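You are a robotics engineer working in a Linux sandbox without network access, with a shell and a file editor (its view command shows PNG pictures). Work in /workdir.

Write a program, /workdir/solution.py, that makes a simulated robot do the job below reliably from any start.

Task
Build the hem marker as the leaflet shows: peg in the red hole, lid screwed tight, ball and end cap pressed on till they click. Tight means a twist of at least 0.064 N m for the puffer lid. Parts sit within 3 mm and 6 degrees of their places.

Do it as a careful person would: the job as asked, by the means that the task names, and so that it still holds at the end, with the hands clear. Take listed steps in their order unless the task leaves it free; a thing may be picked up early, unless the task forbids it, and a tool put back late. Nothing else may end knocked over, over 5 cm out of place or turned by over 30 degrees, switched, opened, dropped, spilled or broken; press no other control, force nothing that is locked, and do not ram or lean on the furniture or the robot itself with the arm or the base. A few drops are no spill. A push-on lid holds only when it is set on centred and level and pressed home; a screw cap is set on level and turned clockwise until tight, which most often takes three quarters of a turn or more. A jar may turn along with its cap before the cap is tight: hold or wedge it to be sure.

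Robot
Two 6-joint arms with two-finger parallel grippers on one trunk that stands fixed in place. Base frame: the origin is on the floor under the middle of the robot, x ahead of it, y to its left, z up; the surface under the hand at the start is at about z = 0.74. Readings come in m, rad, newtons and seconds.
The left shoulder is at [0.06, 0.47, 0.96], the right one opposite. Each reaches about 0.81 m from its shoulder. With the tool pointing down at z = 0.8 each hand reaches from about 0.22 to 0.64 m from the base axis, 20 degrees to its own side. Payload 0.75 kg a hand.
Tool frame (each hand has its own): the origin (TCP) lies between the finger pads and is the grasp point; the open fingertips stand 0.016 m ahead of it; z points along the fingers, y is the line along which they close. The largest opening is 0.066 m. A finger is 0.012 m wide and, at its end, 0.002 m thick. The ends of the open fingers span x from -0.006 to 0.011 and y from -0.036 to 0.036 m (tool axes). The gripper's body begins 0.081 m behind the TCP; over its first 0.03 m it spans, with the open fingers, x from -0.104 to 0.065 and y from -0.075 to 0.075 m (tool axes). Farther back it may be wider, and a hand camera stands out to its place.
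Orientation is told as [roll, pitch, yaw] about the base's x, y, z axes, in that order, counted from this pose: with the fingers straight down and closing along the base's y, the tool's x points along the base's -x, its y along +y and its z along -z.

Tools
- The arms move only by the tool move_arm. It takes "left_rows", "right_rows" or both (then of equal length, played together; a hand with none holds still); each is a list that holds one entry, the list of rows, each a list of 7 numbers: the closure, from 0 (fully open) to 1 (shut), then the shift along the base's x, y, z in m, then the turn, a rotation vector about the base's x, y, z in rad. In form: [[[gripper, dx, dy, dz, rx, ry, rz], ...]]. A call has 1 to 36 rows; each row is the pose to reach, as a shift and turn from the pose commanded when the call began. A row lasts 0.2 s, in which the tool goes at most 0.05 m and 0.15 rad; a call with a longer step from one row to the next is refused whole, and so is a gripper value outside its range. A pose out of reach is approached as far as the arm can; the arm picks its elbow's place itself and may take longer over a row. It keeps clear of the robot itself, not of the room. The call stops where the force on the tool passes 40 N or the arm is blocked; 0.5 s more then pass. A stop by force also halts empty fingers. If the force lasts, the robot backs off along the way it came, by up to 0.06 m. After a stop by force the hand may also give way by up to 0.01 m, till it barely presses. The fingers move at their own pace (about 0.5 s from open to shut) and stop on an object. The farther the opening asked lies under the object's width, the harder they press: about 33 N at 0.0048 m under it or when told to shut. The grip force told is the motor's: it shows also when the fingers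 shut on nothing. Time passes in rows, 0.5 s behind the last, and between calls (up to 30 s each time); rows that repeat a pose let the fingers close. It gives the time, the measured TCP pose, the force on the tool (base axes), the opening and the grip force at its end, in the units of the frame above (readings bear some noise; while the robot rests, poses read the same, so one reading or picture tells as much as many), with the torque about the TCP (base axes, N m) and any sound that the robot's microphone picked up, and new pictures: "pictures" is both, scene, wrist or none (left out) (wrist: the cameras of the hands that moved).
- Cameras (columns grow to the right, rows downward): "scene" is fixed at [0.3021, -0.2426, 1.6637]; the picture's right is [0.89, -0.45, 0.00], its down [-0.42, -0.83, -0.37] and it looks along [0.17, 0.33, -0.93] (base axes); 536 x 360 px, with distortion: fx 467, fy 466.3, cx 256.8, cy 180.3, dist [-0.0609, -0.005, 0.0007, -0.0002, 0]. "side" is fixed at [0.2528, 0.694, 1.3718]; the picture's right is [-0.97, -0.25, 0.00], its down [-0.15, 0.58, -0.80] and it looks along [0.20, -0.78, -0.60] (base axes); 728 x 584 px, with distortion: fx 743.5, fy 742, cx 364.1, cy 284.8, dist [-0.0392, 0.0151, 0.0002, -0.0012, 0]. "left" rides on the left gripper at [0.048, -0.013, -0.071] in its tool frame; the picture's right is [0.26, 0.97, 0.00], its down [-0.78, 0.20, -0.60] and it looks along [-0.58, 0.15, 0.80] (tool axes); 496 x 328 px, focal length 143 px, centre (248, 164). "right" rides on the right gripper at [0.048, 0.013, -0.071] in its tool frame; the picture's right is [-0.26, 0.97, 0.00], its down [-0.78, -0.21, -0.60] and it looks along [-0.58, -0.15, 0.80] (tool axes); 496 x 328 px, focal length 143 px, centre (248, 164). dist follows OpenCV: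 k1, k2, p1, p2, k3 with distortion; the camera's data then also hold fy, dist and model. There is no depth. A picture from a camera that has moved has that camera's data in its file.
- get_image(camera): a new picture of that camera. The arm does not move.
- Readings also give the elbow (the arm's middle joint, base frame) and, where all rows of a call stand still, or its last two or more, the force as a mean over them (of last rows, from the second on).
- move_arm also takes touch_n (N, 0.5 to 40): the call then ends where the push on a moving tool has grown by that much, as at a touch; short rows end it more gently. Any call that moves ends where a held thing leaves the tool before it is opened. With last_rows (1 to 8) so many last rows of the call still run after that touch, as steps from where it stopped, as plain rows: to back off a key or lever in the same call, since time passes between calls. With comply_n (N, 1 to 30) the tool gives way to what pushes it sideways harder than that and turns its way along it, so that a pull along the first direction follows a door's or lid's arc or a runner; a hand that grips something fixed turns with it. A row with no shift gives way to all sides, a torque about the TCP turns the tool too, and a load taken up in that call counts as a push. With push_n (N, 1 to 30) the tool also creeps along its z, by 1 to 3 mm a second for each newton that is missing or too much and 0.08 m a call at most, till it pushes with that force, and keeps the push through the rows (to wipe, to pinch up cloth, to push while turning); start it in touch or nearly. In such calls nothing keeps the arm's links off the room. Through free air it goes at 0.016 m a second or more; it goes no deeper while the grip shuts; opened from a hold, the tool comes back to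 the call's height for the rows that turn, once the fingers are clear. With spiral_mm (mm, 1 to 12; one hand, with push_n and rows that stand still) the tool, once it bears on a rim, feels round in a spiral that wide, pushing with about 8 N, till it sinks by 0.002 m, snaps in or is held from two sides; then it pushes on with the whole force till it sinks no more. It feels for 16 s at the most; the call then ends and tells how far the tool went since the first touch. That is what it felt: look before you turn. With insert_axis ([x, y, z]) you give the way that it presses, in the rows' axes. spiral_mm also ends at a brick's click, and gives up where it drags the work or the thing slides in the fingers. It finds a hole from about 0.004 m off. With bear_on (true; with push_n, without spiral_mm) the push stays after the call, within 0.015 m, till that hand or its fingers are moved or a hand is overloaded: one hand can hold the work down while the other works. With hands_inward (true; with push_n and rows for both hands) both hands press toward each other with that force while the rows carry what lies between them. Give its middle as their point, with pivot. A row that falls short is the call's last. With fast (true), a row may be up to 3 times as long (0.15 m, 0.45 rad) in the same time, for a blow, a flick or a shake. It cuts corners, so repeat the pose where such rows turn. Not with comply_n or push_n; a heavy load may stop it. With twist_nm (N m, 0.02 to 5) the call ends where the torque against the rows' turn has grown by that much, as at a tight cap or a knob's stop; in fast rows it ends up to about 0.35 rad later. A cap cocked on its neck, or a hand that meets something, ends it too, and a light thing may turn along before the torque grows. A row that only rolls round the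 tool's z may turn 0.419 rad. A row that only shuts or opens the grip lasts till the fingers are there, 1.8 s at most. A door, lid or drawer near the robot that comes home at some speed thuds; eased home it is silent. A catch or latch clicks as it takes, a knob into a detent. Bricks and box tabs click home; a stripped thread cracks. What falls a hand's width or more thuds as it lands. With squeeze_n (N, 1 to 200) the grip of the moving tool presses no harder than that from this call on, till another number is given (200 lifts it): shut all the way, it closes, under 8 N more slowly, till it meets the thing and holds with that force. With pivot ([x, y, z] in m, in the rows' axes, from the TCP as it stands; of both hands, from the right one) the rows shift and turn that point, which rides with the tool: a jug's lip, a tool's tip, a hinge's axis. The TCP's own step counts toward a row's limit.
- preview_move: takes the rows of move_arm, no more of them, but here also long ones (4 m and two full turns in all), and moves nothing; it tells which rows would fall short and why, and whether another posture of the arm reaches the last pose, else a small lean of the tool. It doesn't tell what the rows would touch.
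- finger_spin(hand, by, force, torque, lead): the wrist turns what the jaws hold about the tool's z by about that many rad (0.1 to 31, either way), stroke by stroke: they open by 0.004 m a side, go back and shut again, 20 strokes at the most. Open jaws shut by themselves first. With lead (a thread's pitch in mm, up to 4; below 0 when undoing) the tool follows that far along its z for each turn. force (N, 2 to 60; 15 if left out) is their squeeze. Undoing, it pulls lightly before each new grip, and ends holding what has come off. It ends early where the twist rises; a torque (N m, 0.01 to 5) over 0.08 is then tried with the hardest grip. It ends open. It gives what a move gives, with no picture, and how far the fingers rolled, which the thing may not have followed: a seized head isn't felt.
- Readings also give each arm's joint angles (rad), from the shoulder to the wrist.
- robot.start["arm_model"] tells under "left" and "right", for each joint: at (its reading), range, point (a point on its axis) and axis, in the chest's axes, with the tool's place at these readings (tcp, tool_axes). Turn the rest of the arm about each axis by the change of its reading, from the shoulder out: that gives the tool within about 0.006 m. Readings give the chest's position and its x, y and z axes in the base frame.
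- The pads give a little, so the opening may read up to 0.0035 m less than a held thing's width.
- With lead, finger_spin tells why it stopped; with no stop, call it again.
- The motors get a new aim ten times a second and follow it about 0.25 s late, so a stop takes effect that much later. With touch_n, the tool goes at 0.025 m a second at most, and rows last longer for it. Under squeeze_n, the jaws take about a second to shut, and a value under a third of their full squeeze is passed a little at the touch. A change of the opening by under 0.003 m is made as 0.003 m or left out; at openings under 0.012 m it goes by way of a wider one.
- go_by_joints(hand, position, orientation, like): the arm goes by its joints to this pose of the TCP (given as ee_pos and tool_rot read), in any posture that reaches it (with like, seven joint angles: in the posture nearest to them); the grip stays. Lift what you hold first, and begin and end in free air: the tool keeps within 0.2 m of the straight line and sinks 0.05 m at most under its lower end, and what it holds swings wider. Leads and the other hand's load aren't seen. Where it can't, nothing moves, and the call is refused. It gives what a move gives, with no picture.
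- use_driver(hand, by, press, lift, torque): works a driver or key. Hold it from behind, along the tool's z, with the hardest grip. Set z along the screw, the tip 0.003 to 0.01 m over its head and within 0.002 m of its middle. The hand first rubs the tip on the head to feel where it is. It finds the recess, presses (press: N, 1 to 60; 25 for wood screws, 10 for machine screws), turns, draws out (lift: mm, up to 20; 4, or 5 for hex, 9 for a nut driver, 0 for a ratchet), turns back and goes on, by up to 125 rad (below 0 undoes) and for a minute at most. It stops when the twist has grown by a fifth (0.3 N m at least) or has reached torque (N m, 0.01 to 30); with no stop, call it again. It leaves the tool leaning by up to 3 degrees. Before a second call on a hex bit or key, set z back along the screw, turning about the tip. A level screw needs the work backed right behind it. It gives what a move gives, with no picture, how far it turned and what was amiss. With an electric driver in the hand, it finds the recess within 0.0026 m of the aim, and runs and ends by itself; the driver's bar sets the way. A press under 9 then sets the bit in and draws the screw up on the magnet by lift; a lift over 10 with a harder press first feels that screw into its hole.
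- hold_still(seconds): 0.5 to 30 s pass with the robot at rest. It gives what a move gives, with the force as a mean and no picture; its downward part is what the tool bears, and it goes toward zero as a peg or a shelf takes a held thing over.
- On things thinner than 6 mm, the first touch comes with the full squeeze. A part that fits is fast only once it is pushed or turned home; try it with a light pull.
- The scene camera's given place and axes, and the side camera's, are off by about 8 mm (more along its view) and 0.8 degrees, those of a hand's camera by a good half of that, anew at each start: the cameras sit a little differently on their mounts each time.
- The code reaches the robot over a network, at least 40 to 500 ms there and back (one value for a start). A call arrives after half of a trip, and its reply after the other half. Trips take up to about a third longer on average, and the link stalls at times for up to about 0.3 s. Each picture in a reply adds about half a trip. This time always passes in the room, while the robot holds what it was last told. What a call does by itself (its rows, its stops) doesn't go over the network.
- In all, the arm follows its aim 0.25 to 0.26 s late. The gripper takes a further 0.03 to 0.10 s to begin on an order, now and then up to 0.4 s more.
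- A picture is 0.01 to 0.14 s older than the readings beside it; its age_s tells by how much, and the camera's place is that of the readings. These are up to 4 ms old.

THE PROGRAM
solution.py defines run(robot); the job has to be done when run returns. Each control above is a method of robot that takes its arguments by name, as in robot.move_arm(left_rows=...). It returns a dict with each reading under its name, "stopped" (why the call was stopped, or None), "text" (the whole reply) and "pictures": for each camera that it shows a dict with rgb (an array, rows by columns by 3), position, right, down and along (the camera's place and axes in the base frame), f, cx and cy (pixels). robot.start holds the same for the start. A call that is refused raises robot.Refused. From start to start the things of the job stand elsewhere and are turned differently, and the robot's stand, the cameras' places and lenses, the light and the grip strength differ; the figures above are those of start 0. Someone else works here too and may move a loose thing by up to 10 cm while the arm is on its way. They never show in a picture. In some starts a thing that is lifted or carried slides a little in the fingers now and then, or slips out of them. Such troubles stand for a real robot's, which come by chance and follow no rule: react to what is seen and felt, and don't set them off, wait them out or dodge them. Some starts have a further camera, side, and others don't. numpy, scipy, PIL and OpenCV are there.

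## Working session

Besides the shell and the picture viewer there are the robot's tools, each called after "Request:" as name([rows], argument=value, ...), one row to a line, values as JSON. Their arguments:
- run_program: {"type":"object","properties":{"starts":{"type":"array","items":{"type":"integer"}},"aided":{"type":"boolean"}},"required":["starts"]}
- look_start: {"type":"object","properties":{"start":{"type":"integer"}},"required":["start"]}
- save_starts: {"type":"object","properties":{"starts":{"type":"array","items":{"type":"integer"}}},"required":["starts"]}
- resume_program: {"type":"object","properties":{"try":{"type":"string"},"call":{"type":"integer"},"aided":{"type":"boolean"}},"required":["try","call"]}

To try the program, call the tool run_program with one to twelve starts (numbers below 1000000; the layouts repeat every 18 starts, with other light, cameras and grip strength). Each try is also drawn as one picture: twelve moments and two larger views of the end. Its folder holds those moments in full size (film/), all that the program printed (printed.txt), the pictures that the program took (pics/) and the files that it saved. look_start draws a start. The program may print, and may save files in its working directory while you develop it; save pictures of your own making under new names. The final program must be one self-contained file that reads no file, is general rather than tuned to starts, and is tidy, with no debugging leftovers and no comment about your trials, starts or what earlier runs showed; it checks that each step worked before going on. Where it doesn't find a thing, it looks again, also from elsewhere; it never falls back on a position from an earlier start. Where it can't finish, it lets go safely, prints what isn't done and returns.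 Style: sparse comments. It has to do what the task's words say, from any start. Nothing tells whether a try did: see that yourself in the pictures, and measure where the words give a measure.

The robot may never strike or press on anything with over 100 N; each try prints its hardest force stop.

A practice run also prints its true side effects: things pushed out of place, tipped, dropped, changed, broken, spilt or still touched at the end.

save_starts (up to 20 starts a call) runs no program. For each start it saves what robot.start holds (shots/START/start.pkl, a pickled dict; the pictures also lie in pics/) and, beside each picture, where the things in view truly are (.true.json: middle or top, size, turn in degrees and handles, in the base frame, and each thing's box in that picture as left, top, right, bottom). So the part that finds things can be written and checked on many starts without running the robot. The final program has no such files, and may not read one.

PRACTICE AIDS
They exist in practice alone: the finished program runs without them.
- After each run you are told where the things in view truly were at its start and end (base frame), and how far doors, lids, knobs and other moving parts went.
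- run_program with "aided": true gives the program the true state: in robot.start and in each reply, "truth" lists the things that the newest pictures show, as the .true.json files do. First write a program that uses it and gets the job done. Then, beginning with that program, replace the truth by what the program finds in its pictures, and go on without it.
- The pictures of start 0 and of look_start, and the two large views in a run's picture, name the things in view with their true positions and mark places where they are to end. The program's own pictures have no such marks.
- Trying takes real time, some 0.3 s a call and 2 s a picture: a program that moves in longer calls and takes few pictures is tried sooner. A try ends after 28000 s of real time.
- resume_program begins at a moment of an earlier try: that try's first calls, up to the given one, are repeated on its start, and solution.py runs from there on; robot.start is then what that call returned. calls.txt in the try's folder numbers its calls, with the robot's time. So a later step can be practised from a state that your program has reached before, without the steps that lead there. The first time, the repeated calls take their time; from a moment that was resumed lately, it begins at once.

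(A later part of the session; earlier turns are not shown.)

View /workdir/v/a.png

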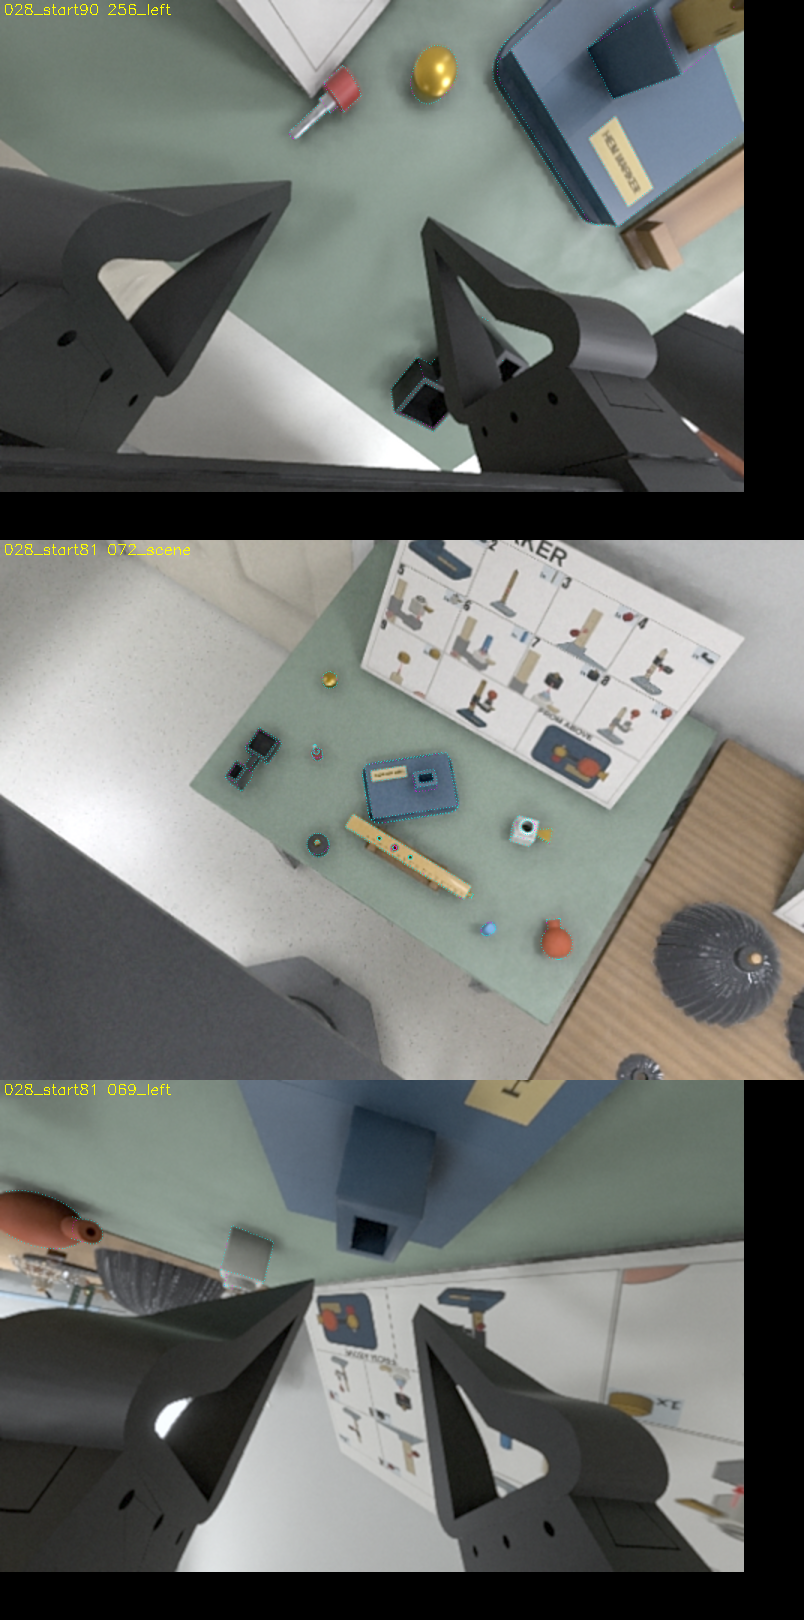

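```bash
cd /workdir; ls; ls src dev runs | head -120; wc -l src/*.py
```

```text
dev
old
pics
runs
shots
solution.py
src
start0
v
dev:
base0.py
build.py
calls.py
drift.py
dry.py
ed.py
fake.py
finger.pkl
fitfinger.py
fitparts.py
fric.py
fric2.py
fric3.py
fric4.py
hands.pkl
hands.py
hands2.py
hd.pkl
hull.py
jumps.py
kin0.py
kp.py
lg.sh
lib.py
multi.py
mv0.py
oor.py
params.py
parts.pkl
pegs.py
q1.py
q2.py
q3.py
q4.py
r1.py
r_face.py
r_free.py
r_match.py
r_peg.py
r_rest.py
r_survey.py
rests.py
rp.py
servo.py
sheet.py
show.py
t.py
t1.py
t2.py
t3.py
t4.py
t5.py
t6.py
t7.py
t8.py
t_survey.py
topdown.py
tri.py
truth.py
x_collect.py
x_dev.py
x_exp.py
x_fric.py
x_prev.py
x_rec.py
x_rep.py
x_servo.py
x_try.py

runs:
002_start3
003_start0
004_start0
005_start11
005_start5
005_start6
006_start5
006_start6
007_start0
007_start1
007_start2
007_start4
008_start1
008_start4
009_start1
010_start1
011_start1
011_start4
012_start0
012_start1
012_start2
012_start3
012_start4
012_start5
012_start6
012_start7
012_start8
013_start13
013_start6
014_start13
014_start6
015_start1
015_start13
016_start13
017_start13
018_start13
019_start13
020_start13
021_start13
022_start13
023_start19
023_start20
023_start21
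023_start22
023_start23
023_start24
023_start25
023_start26
023_start28
   249 src/a_geometry.py
   186 src/b_shapes.py
   256 src/c_vision.py
    91 src/d_kinematics.py
   230 src/e_belief.py
   121 src/f_arm.py
   128 src/g_planning.py
   406 src/h_workshop.py
   281 src/i_choices.py
   278 src/j_skills.py
   238 src/k_fitting.py
  2464 total
```

```bash
cd /workdir; cat src/i_choices.py
```

```text
# ---------------------------------------------------------------- choosing grasps and places

REGRASP = 2.5
NOTCH = 15 * DEG
SETTINGS = {'rule': [-EY], 'peg': [EZ, -EX], 'ball': [EZ, (-1, 0, 0.35)]}


class Mate:
    """A part's place on its host, how deep it goes from where its tip enters, and how it slumps and plays there."""

    def __init__(self, name, host, home, depth, play, tip=0, drop=0, slump=(0, 0, 0), clicks=False):
        self.name, self.host, self.home, self.play, self.clicks = name, host, home, play, clicks
        self.depth, self.drop, self.tip, self.way = depth * MM, drop * MM, EZ * tip * MM, EZ if tip else -EZ
        self.slump = turned(np.eye(4), np.array(slump) * DEG, apply(home, EZ * play[2] * MM))

    def pose(self, out):
        return self.home @ frame(-self.way * out)


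MATES = [Mate('rule', 'foot', at(-20, 0, 5.2), 33.8, ((0.2, 0.2, 0.4), (0.7, 0.7, 0.8), 17)),
         Mate('peg', 'rule', at(0, -23.9, 74.1) @ about(0, -np.pi / 2), 24.2, ((0.3, 0.3, 1.2), 2, 24),
              tip=42.3, slump=(4.5, 0, 0)),
         Mate('slider', 'rule', at(0, 0, 78.1), 112.2, ((0.2, 0.2, 0.7), (0.8, 1, 1), 20), slump=(0, 1, 0)),
         Mate('puffer', 'slider', at(58.1, 0, 3.2), 16.1, ((0.3, 0.3, 0.4), (0.7, 0.7, 1.3), 3)),
         Mate('cartridge', 'puffer', at(0, 0, 8), 35.4, ((0.5, 0.5, 0.6), 1.2, 20), drop=7),
         Mate('lid', 'puffer', at(0, 0, 34.8), 8.6, ((0.2, 0.2, 0.6), 0.7, 5), drop=4.5),
         Mate('ball', 'lid', at(0, 0, 20.2), 7.8, ((0.2, 0.2, 1), 1, 5), clicks=True),
         Mate('cap', 'rule', at(0, 0, 191), 7, ((0.2, 0.2, 1), 1, 5), clicks=True)]
PEG, POKES = MATES[1], list(make_pokes())


def opening(width):
    return np.minimum(width + 14 * MM, FULL_WIDTH)


def tools_of(grasps):
    return np.array([g.T for g in grasps]), np.array([g.width for g in grasps]), np.array([g.cost for g in grasps])


class Planner(Workshop):
    setbacks = 0

    def pick_costs(self, arm, part, poses, grasps):
        """The cost of taking up or setting down a part, for each pose and grasp."""
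        local, width, extra = tools_of(grasps)
        G = poses[..., None, :, :] @ local
        slant = np.abs(G[..., 2, 1])
        level = slant < 0.2 + 0.65 * part.kind.slants.max()
        cost, G = np.full(level.shape, np.inf), G[level]
        ways = np.stack([G, G @ at(0, 0, -45), G @ at(0, 0, -20), shifted(G, EZ * 0.03)], 1)
        width = np.broadcast_to(opening(width), level.shape)[level][:, None]
        cost[level] = self.room(without=[part]).judge(arm, ways, width, grasps[0].caution)
        return cost + extra + slant

    def fit_costs(self, arm, mate, grasps):
        """The cost of fitting a part, for each turn about its axis and grasp; and the turns."""
        part, host = self.parts[mate.name], self.parts[mate.host].world()
        local, width, extra = tools_of(grasps)
        spins = about(2, -np.arange(0, 2 * np.pi - 0.01, NOTCH if part.kind.round else 7))
        G = spins[:, None] @ local
        last = host @ mate.pose(mate.drop)
        ways = [last @ G, last @ G @ at(0, 0, -40), host @ mate.pose(mate.depth + 0.02) @ G,
                host @ mate.pose(mate.depth / 2 + mate.drop) @ G]
        cost = self.room(without=[part]).judge(arm, np.stack(ways, 2), (width + 9 * MM)[:, None], grasps[0].caution)
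        lean = np.arccos(np.clip(local[:, :3, 2] @ mate.way, -1, 1))
        return cost + extra + np.where([g.fits for g in grasps], 0.4 * lean, np.inf), spins

    def choose_touch(self, mate, grasps):
        """The cost, arm, turn and grasp for handling a part in its place."""
        options = [(arm, *self.fit_costs(arm, mate, grasps)) for arm in self.arms]
        arm, costs, spins = min(options, key=lambda option: option[1].min())
        k, g = np.unravel_index(costs.argmin(), costs.shape)
        return costs.min(), arm, spins[k], grasps[g]

    def choose_stroke(self, grasps):
        """The cost, arm and grasp for turning the lid, the turn to start from and the stroke's span."""
        lid, (local, width, extra) = self.parts['lid'], tools_of(grasps)
        G = lid.world() @ about(2, -NOTCH * np.arange(24))[:, None] @ local
        lean, options = np.arccos(np.clip(-local[:, 2, 2], -1, 1)), []
        for arm in self.arms:
            ways = np.stack([G, G @ at(0, 0, -40), shifted(G, -EZ * 4 * MM)], 2)
            cost = self.room(without=[lid]).judge(arm, ways, (width + 10 * MM)[:, None], grasps[0].caution)
            angles = arm.hand.solve(G)[0]
            cost = np.where(np.abs(np.roll(angles, -1, 0) - angles).max(-1) < 0.8, cost + extra + lean, np.inf)
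            worst = np.maximum.accumulate([np.roll(cost, -k, 0) for k in range(9)])
            total = worst + np.array([np.inf] * 2 + [6 / k - 0.6 for k in range(2, 9)])[:, None, None]
            span, start, g = np.unravel_index(total.argmin(), total.shape)
            options.append((total.min(), arm, grasps[g], -start * NOTCH, span * NOTCH))
        return min(options, key=lambda option: option[0])

    def leeway(self, part, poses):
        """How far a part stays from other things and from the table's edge, for poses in which it lies alike."""
        ground, taken = self.ground, np.zeros(self.ground.top.shape, np.uint8)
        for bulk, T in self.room(without=[part]).bulks:
            cv2.fillConvexPoly(taken, cv2.convexHull(ground.cells(apply(T, bulk.corners))[:, ::-1].astype(np.int32)), 1)
        free = np.minimum(distance_transform_edt(taken == 0) * ground.CELL, ground.inset - 0.012)
        skin = part.kind.skin[thinned(apply(poses[0], part.kind.skin)[:, :2], 0.02)]
        corners = part.kind.bulk.corners[ConvexHull(apply(poses[0], part.kind.bulk.corners)[:, :2]).vertices]
        points = np.vstack([skin] + [corners + (np.roll(corners, 1, 0) - corners) * t for t in np.arange(4) / 4])
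        return np.concatenate([ground.lookup(free, points @ T[:, :3, :3].swapaxes(1, 2) + T[:, None, :3, 3]).min(1)
                               for T in np.array_split(poses, len(poses) // 2000 + 1)])

    def places(self, part):
        """Where a part might be put: groups of poses that look alike, and what speaks against each."""
        kind, rng, found = part.kind, np.random.default_rng(self.setbacks), []
        for rest in kind.rests if self.setbacks > 3 else map(kind.rest, SETTINGS.get(part.name, [EZ])):
            poses = about(2, rng.uniform(0, 2 * np.pi, 3000)) @ shifted(rest, -apply(rest, kind.bulk.centre) * (1, 1, 0))
            poses = shifted(poses, rng.normal((0.42, 0, 0), (0.08, 0.15, 0), (3000, 3)))
            room = self.leeway(part, poses)
            count = max(12000 // (len(kind.alike(rest)) * len(kind.grasps)), 14) * min(1 + self.setbacks, 3)
            use = np.nonzero(room > 0.012)[0][:count]
            if len(use):
                cost = ramp(room[use], 0.03, 0.012) + ramp(kind.steadiness(rest), 0.5, 0.1)
                found.append((np.array([kind.alike(T) for T in poses[use]]), cost))
        return found

    def prospects(self, part, fits):
        """The places with the cost of going on from each, and the cost of finishing by each arm and grasp."""
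        places = self.places(part)
        if not places:
            return [], fits
        groups, costs = zip(*places)
        handle = {arm: np.vstack([self.pick_costs(arm, part, poses, part.kind.grasps).min(1) for poses in groups])
                  for arm in self.arms}
        for _ in range(3):
            value = REGRASP + np.concatenate(costs) + np.min([(handle[arm] + fits[arm]).min(1) for arm in self.arms], axis=0)
            fits = {arm: np.minimum(fits[arm], (handle[arm] + value[:, None]).min(0)) for arm in self.arms}
        return list(zip(groups, np.split(value, np.cumsum([len(cost) for cost in costs])))), fits

    def finishing(self, mate):
        return {arm: self.fit_costs(arm, mate, self.parts[mate.name].kind.grasps)[0].min(0) for arm in self.arms}

    def choose_pick(self, mate):
        """The cheapest arm, pose and grasp with which to begin bringing a part to its place."""
        part = self.parts[mate.name]
        poses = part.kind.alike(part.world())
        picks, fits = {arm: self.pick_costs(arm, part, poses, part.kind.grasps) for arm in self.arms}, self.finishing(mate)
        if min((picks[arm] + fits[arm]).min() for arm in self.arms) > REGRASP + 1.5:
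            fits = self.prospects(part, fits)[1]
        arm = min(self.arms, key=lambda arm: (picks[arm] + fits[arm]).min())
        total = picks[arm] + fits[arm]
        k, g = np.unravel_index(total.argmin(), total.shape)
        return total.min(), arm, poses[k], part.kind.grasps[g]

    def choose_place(self, arm, mate):
        """The cost of going on by way of the table with what an arm holds, and the place for that."""
        options = [(np.inf, None)]
        for groups, value in self.prospects(arm.held, self.finishing(mate))[0]:
            total = self.pick_costs(arm, arm.held, groups, [arm.hold()])[..., 0] + np.minimum(value, 50)[:, None]
            options.append((total.min(), groups[np.unravel_index(total.argmin(), total.shape)]))
        return min(options, key=lambda option: option[0])

    def outlook(self, site, mates):
        """Roughly the cost of the remaining steps with the foot standing at a site."""
        memory, total = self.belief.memory(), 0.0
        self.parts['foot'].put(site)
        for mate in mates:
            part = self.parts[mate.name]
            if part.known and not part.parent:
                ups = np.vstack([part.kind.alike(part.kind.rest(up))[:, 2, :3] for up in SETTINGS.get(part.name, [EZ])])
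                grasps = [g for g in part.kind.grasps
                          if ((ups @ g.T[:3, 2] < -0.45) & (np.abs(ups @ g.T[:3, 1]) < 0.2)).any()][::3]
                poses = part.kind.alike(part.world(), 9)
                picks = np.array([self.pick_costs(arm, part, poses, grasps).min(0) for arm in self.arms])
                fits = np.array([self.fit_costs(arm, mate, grasps)[0].min(0) for arm in self.arms])
                total += min((picks + fits).min(), picks.min() + fits.min() + REGRASP + 1, 60 if mate is mates[0] else 25)
            part.parent, part.T, part.known = self.parts[mate.host], mate.home, True
            if part.name == 'lid':
                total += min(self.choose_stroke(part.kind.grasps[::2])[0], 25)
            if mate is next((one for one in mates if one not in MATES[:2])):
                total += min(self.choose_touch(PEG, POKES)[0], 25)
        self.belief.recall(memory)
        return total

    def drags(self, poses):
        """The cost of dragging the foot between poses in one go, and the arm and grasp for each."""
        foot, xy, yaw = self.parts['foot'], poses[:, :2, 3], np.arctan2(poses[:, 1, 0], poses[:, 0, 0])
        riders = Room(self.ground, [(p.kind.bulk, p.world()) for p in self.parts.values()
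                                    if p is not foot and p.rides_on(foot)])
        grasps = [g for g in foot.kind.grasps if g.cost < 0.1 and all(
            (riders.beside(apply(foot.world() @ g.T @ at(0, 0, -back), hand_points(width))) - HAND_MARGIN).min() > 3 * MM
            for back, width in ((0, g.width), (0, g.width + 0.02), (25, g.width + 0.02), (45, g.width + 0.02)))]
        if not grasps:
            raise Trouble('no way to take hold of the foot')
        handle = np.hstack([self.pick_costs(arm, foot, poses, grasps) for arm in self.arms]).astype(np.float32)
        angles = np.hstack([arm.hand.solve(poses[:, None] @ tools_of(grasps)[0])[0] for arm in self.arms]).astype(np.float32)
        i, j = np.nonzero(np.triu((norm(xy[:, None] - xy) < 0.09) & (np.abs(wrap(yaw[:, None] - yaw)) < 70 * DEG), 1))
        t = np.arange(1, 6)[:, None] / 6
        between = about(2, yaw[i] + t * wrap(yaw[j] - yaw[i]))
        between[..., :3, 3] = poses[i, :3, 3] + t[..., None] * (poses[j, :3, 3] - poses[i, :3, 3])
        room = self.leeway(foot, np.vstack([poses[:1], between.reshape(-1, 4, 4)]))
        least, effort = room[1:].reshape(5, -1).min(0), np.maximum(handle[i], handle[j])
        for joint, most in ((3, 1.2), (5, 2.0)):
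            effort[np.abs(angles[i, :, joint] - angles[j, :, joint]) > most] = np.inf
        cost, means = np.full((2, len(poses), len(poses)), np.inf)
        passable = least >= min(room[0], 7 * MM)
        cost[i, j] = cost[j, i] = np.where(passable, 1.5 + 0.5 * effort.min(1) + ramp(least, 0.016, 0.007), np.inf)
        means[i, j] = means[j, i] = effort.argmin(1)
        return cost, lambda a, b: (self.arms[int(means[a, b]) // len(grasps)], grasps[int(means[a, b]) % len(grasps)])

    def choose_drag(self, mates, site=None):
        """Where the foot had best stand, and the arm, grasp and goal of the first drag on the way there, if any."""
        foot, rng = self.parts['foot'], np.random.default_rng(self.setbacks)
        poses = about(2, rng.uniform(0, 2 * np.pi, 9000))
        shifts = rng.normal(size=(9000, 3)) * rng.uniform(0.01, 0.12, (9000, 1)) * (1, 1, 0)
        poses = shifted(poses, foot.world()[:3, 3] + shifts)
        poses = poses[self.leeway(foot, poses) > 0.011]
        poses = poses[np.sort(thinned(poses[:, :2, [0, 3]].reshape(-1, 4), (0.25, 0.025, 0.25, 0.025)))]
        poses = np.array([foot.world(), foot.world() if site is None else site, *poses[:450]])
        cost, means = self.drags(poses)
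        total, before = dijkstra(cost, indices=0, return_predecessors=True)
        best = 1
        if site is None or np.isinf(total[1]):
            yaw, cup = np.arctan2(poses[:, 1, 0], poses[:, 0, 0]), poses[:, :3] @ (0.038, 0, 0, 1)
            guess = 0.4 * total + np.min([5 * ramp(norm((cup - arm.kinematics.shoulder)[:, :2]), 0.59, 0.69)
                                          + 5 * ramp(np.abs(wrap(yaw - mid * DEG)), 0.3, 1.6)
                                          for arm, mid in zip(self.arms, (-180, -105))], axis=0)
            guess += sum(1.5 * ramp(norm((cup - part.centre())[:, :2]), 0.13, 0.06)
                         for part in self.loose() if part is not foot)
            options, guess[:2] = [(self.outlook(poses[0], mates), 0)], np.inf
            while len(options) < 8 and np.isfinite(guess).any():
                k = guess.argmin()
                options.append((1 + 0.7 * total[k] + self.outlook(poses[k], mates), k))
                guess[norm(poses[:, :3, 3] - poses[k, :3, 3]) / 0.05 + np.abs(wrap(yaw - yaw[k])) / 0.5 < 1] = np.inf
            best = min(options)[1]
        first = best
        while before[first] > 0:
            first = before[first]
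        return poses[best], (*means(0, first), poses[first]) if best else None

    def vantages(self, eye, site, room, nearest):
        """Some free poses from which a hand looks at a site, each with its angles and strain."""
        yaw, lean, roll = self.rng.uniform((-np.pi, 0, -np.pi), (np.pi, 1.7, np.pi), (3000, 3)).T
        aside = about(2, np.zeros(3000))
        aside[:, :3, 3] = -self.rng.uniform((-0.06, -0.03, nearest), (0.055, 0.03, 0.1), (3000, 3))
        poses = frame(site) @ about(2, yaw) @ about(1, -lean) @ frame(R=DOWN) @ about(2, roll) @ aside
        stances, strain = eye.strain(poses)
        poses, stances, strain = (v[strain < 1.2] for v in (poses, stances, strain))
        free = room.clearance(eye, stances, FULL_WIDTH) > 0.6 * nearest
        return list(zip(poses[free], stances[free], strain[free]))[:45]

    def sight(self, arm):
        return Sight(self.lenses[arm.side], arm.camera, self.bodies(arm.camera))

    def choose_closeup(self, part):
        """The arm and pose that show most of a loose part."""
        memory, options = self.belief.memory(), [(np.inf, None, None)]
        for arm in self.arms:
            for T, q, cost in self.vantages(arm, part.centre(), self.room(), 0.05):
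                arm.hand.arrive(arm.hand.reading(q))
                length = sum(outline.weight.sum() for outline in self.sight(arm).outlines(only=(part,)))
                options.append((0.3 * cost - np.log(1 + length), arm, T))
                self.belief.recall(memory)
        return min(options, key=lambda option: option[0])[1:]

    def choose_lookout(self, arm, mate, spin):
        """A pose from which the other hand best sees how a held part stands to its host."""
        eye, part, host, memory = self.other(arm), arm.held, self.parts[mate.host], self.belief.memory()
        outs = np.r_[mate.depth + 2 * MM, np.linspace(mate.depth + 0.02, mate.drop, int(mate.depth / 0.016) + 2)]
        tools = [host.world() @ mate.pose(out) @ spin @ inv(part.T) for out in outs]
        angles = arm.hand.solve(np.array(tools + [tools[-1] @ at(0, 0, -40)]))[0]
        site = apply(host.world() @ mate.pose(mate.depth), mate.tip)
        room = Room(self.ground, self.room().bulks + [bulk for q in angles for bulk in arm.bulks(q)])
        vantages = self.vantages(eye, site, room, 0.02)
        arm.hand.arrive(arm.hand.reading(angles[0]))
        for node in (part, host):
            node.loosen(node.play(1.5, 1.5))
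        start, options = self.belief.memory(), [(np.inf, None)]
        for T, q, cost in vantages:
            eye.hand.arrive(eye.hand.reading(q))
            outlines = [outline for a in self.arms for outline in self.sight(a).outlines(only=(part, host))]
            for outline in outlines:
                outline.trust = outline.weight * np.where(outline.rim, 1, 0.3)
            G = part.twist(site) - host.twist(site)
            cover = self.belief.settle(outlines, [9] * len(outlines), np.zeros(len(self.belief.cover)))
            options.append((np.log(np.diag(G @ cover @ G.T) @ (1, 1, 1, 3e-4, 3e-4, 3e-4)) + 0.3 * cost, T))
            self.belief.recall(start)
        self.belief.recall(memory)
        return min(options, key=lambda option: option[0])[1]
```

```bash
cd /workdir; cat src/j_skills.py
```

```text
# ---------------------------------------------------------------- handling

class Fitter(Planner):
    site = None

    def holder(self, part):
        return next((arm for arm in self.arms if arm.held is part), None)

    def take(self, arm, part, T, grasp):
        part.put(T)
        self.park(self.other(arm))
        self.travel(arm, T @ grasp.T @ at(0, 0, -45), min(grasp.width + 26 * MM, FULL_WIDTH))
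        for back in (45, 18):
            if back < 45:
                self.glide(arm, part.world() @ grasp.T @ at(0, 0, -back), pace=0.3)
            self.look(arm.side)
            if part in self.loose() and part.known:
                self.reconsider(part)
            change = gap(T, part.world())
            if not part.known or norm(change[:3]) > 0.02 or norm(change[3:]) > 0.3:
                raise Trouble(f'the {part.name} is not where it was')
        arm.closure = 1 - opening(grasp.width) / FULL_WIDTH
        self.glide(arm, part.world() @ grasp.T, rest=2, free=False)
        self.grip(arm, 0, squeeze_n=200)
        if abs(arm.width + 1.5 * MM + part.kind.give - grasp.width) > 4 * MM + part.kind.give / 2:
            self.withdraw(arm, opening(max(grasp.width, arm.width)))
            part.loosen(part.sliding(8, 15))
            grasp.cost += 0.4
            raise Trouble(f'the grip on the {part.name} missed')
        arm.held, arm.grasp, arm.source, part.seat = part, grasp, arm.hand.T, None
        part.attach(arm.hand)
        self.centre(arm)
        part.loosen(part.play((1.2, 0.4, 1.2), (1, 3, 1), arm.hand.T[:3, :3], apply(part.world(), grasp.point)), afresh=True)

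    def pick(self, arm, part, T, grasp):
        self.take(arm, part, T, grasp)
        self.glide(arm, shifted(arm.hand.T, EZ * 0.03), pace=0.25)
        self.check_hold(arm)

    @staticmethod
    def centre(arm):
        """Moves the held part as the closing fingers do."""
        part, grasp = arm.held, arm.grasp
        point = apply(part.T, grasp.point)
        if not part.kind.round:
            part.T = turned(part.T, rotvec(swing(part.T[:3, :3] @ grasp.T[:3, 1], EY)), point)
        part.T = shifted(part.T, -EY * point[1])

    def check_hold(self, arm, *cameras):
        """Finds anew how the part sits in the fingers."""
        part, axes = arm.held, arm.hand.T[:3, :3]
        part.loosen(part.play((0.8, 0.15, 0.8), (0.3, 2, 0.3), axes, apply(part.world(), arm.grasp.point)))
        self.verify(part, part.play((10, 0.5, 10), (2, 35, 2), axes, arm.hand.T[:3, 3]), arm.side, *cameras)

    def withdraw(self, arm, width):
        self.grip(arm, width)
        self.glide(arm, arm.hand.T @ at(0, 0, -42), pace=0.25)

    def put(self, arm, T):
        """Lays the held part down at a pose or, with none given, where it was taken."""
        part = arm.held

        def tool():
            if T is not None:
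                return T @ inv(part.T)
            back = arm.source @ part.T
            return shifted(arm.source, EZ * max((part.kind.laid(back) - back)[2, 3], 0))

        self.park(self.other(arm))
        self.travel(arm, shifted(tool(), EZ * 0.03))
        self.check_hold(arm)
        self.glide(arm, shifted(tool(), -EZ * MM), rest=2, free=False)
        self.leave(arm)

    def drag(self, arm, grasp, T):
        foot = self.parts['foot']
        self.take(arm, foot, foot.world(), grasp)
        goal, hand = T @ inv(foot.T), arm.hand
        try:
            self.glide(arm, goal, pace=0.3, free=False)
            for _ in range(2):
                miss = offset(hand.T, goal)
                if not arm.adrift and (norm(miss[:2]) > 3 * MM or abs(miss[5]) > 3 * DEG):
                    level = shifted(turned(hand.T, EZ * miss[5], hand.T[:3, 3]), miss[:3] * (1, 1, 0))
                    self.lean(arm, arm.aim + hand.follow([level])[0] - hand.angles)
        finally:
            if arm.held:
                self.relax(arm)
                self.leave(arm)

    def site_foot(self, mate):
        """Drags the foot to where the remaining steps can be reached."""
        foot, mates, site = self.parts['foot'], MATES[MATES.index(mate):], None
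        self.locate(foot)
        for _ in range(7):
            site, drag = self.choose_drag(mates, site)
            if not drag:
                break
            self.parts['peg'].rocked |= self.parts['slider'].done
            self.drag(*drag)
            self.locate(foot)
            if self.outlook(foot.world(), mates) < self.outlook(site, mates) + 1.5:
                break
        self.site = foot.world()

    def leave(self, arm):
        """Lets go of a part that touches the table."""
        part = arm.held
        self.let_go(arm)
        T = part.world()
        rest = part.kind.rest(T[2, :3] if not part.kind.round else (-np.hypot(*T[2, :2]), 0, T[2, 2]))
        rolls = part.kind.round and abs(rest[2, 2]) <= 0.99
        up = np.r_[unit(T[2, :2]) * -rest[2, 0], rest[2, 2]] if rolls else rest[2, :3]
        T = turned(T, rotvec(swing(T[:3, :3] @ up, EZ)), part.centre())
        part.lying = T if (T - part.kind.laid(T))[2, 3] > 8 * MM else part.kind.laid(T)
        part.put(part.lying)
        part.loosen(part.sliding(3, 5), afresh=True)
        if part.kind.round and abs(rest[2, 2]) < 0.9:
            part.loosen(part.play(0, 4, pivot=apply(part.world(), part.kind.weight_centre)))
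        self.withdraw(arm, opening(arm.grasp.width))
        self.look(arm.side)

    def set_down(self, arm):
        part = arm.held
        if self.height(part) < 4 * MM:
            return self.leave(arm)
        with suppress(Trouble):
            self.put(arm, self.choose_place(arm, next(mate for mate in MATES if mate.name == part.name))[1])
        if arm.held:
            self.put(arm, None)

    def lower(self, arm):
        """Sinks until the held part touches something, and lets go there."""
        self.glide(arm, shifted(arm.hand.T, -EZ * self.height(arm.held)), free=False, touch_n=8)
        self.leave(arm)

    @staticmethod
    def height(part):
        return apply(part.world(), part.kind.bulk.corners)[:, 2].min() - TABLE

    def require(self, cost, what):
        if np.isinf(cost):
            self.site = None
            raise Trouble(f'no way to {what}')

    def scrutinise(self, part):
        """Looks at a loose part from close by, to tell how it lies."""
        arm, T = self.choose_closeup(part)
        if arm:
            self.park(self.other(arm))
            self.travel(arm, T, FULL_WIDTH)
            self.look(arm.side)
            if part.known:
                self.reconsider(part)
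            self.locate(part)

    def fetch(self, mate):
        part, foot = self.parts[mate.name], self.parts['foot']
        self.overview()
        self.locate(foot)
        if norm(gap(self.site, foot.world())[:3]) > 0.015:
            return self.site_foot(mate)
        self.locate(part)
        if self.setbacks:
            self.scrutinise(part)
        cost, arm, T, grasp = self.choose_pick(mate)
        if np.isinf(cost) and part.lying is None:
            part.lying, part.sure = part.kind.rests[0], False
        self.require(cost, f'take the {part.name}')
        self.pick(arm, part, T, grasp)

    def deliver(self, arm, mate):
        """Takes a held part to its place, or lays it down where it can be taken better."""
        foot = self.parts['foot']
        if not (foot.known and foot.sure):
            self.overview()
            self.locate(foot)
        costs, spins = self.fit_costs(arm, mate, [arm.hold()])
        cost, T = self.choose_place(arm, mate) if costs.min() > REGRASP + 0.5 else (np.inf, None)
        if cost + arm.held.regrasps < costs.min():
            arm.held.regrasps += 1
            return self.put(arm, T)
        self.require(costs.min(), f'go on with the {mate.name}')
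        Fitting(self, arm, mate, spins[costs.argmin()]).carry_out()

    def press_on(self, mate):
        """Looks again at a part that stopped short of its place, and takes hold of it anew if need be."""
        part = self.parts[mate.name]
        cost, arm, spin, grasp = self.choose_touch(mate, part.kind.grasps)
        self.require(cost, f'take hold of the {part.name} again')
        fitting = Fitting(self, arm, mate, spin)
        self.park(self.other(arm))
        self.travel(arm, fitting.pose(fitting.out()) @ grasp.T @ at(0, 0, -45), opening(grasp.width))
        if not fitting.inspect():
            self.take(arm, part, fitting.pose(fitting.out()), grasp)
            fitting.carry_out()

    def push_peg(self):
        """Pushes the peg home again: the slider on it works it outwards whenever it is rocked."""
        peg = self.parts['peg']
        cost, arm, spin, poke = self.choose_touch(PEG, POKES)
        self.require(cost, 'reach the peg')
        fitting = Fitting(self, arm, PEG, spin)

        def tool(out):
            return peg.parent.world() @ PEG.slump @ PEG.pose(out * MM) @ spin @ poke.T

        self.park(self.other(arm))
        self.travel(arm, tool(30), 0)
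        self.look(arm.side)
        self.glide(arm, tool(12), pace=0.25)
        self.look(arm.side)
        for force in (1.5, 2.5, 3.5):
            self.glide(arm, tool(0), free=False)
            self.lean(arm, arm.aim + arm.lead(force * fitting.way(), fitting.tip()))
            self.glide(arm, tool(14))
            peg.loosen(peg.play((0, 0, 1.5), 0, peg.world()[:3, :3]))
            self.look(arm.side)
            if fitting.out() < 1.5 * MM:
                break
        peg.done, peg.rocked = fitting.out() < 2.8 * MM, False
        self.glide(arm, tool(30), pace=0.3)

    def advance(self, mate):
        part, peg = self.parts[mate.name], self.parts['peg']
        if self.holder(part):
            self.deliver(self.holder(part), mate)
        elif self.site is None:
            self.overview()
            self.site_foot(mate)
        elif peg.rocked:
            self.push_peg()
        elif part.parent is not self.parts[mate.host]:
            self.fetch(mate)
        elif part.seat and part.name == 'lid':
            Screwing(self, mate).carry_out()
        else:
            self.press_on(mate)

    def complete(self, mate):
        part, troubles, self.setbacks = self.parts[mate.name], 0, 0
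        for arm in self.arms:
            arm.shunned = []
        for _ in range(50):
            if part.done and not self.parts['peg'].rocked or self.setbacks > 10:
                break
            try:
                if troubles > 1 and self.holder(part):
                    self.set_down(self.holder(part))
                    troubles = 0
                self.advance(mate)
            except (Trouble, self.robot.Refused) as trouble:
                print(trouble)
                troubles, self.setbacks = troubles + 1, self.setbacks + 1
                if self.setbacks % 4 == 0:
                    self.site = None
                for arm in self.arms:
                    arm.adrift |= not arm.held
        return part.done

    def build(self):
        self.survey()
        for mate in MATES:
            if not self.complete(mate):
                break

    def finish(self):
        for arm in self.arms:
            for put_away in (self.set_down, self.lower):
                with suppress(Trouble, self.robot.Refused):
                    if arm.held:
                        put_away(arm)
            with suppress(Trouble, self.robot.Refused):
                self.park(arm)
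        undone = [mate.name for mate in MATES if not self.parts[mate.name].done]
        print('not done: ' + ', '.join(undone) if undone else 'the hem marker is built')
```

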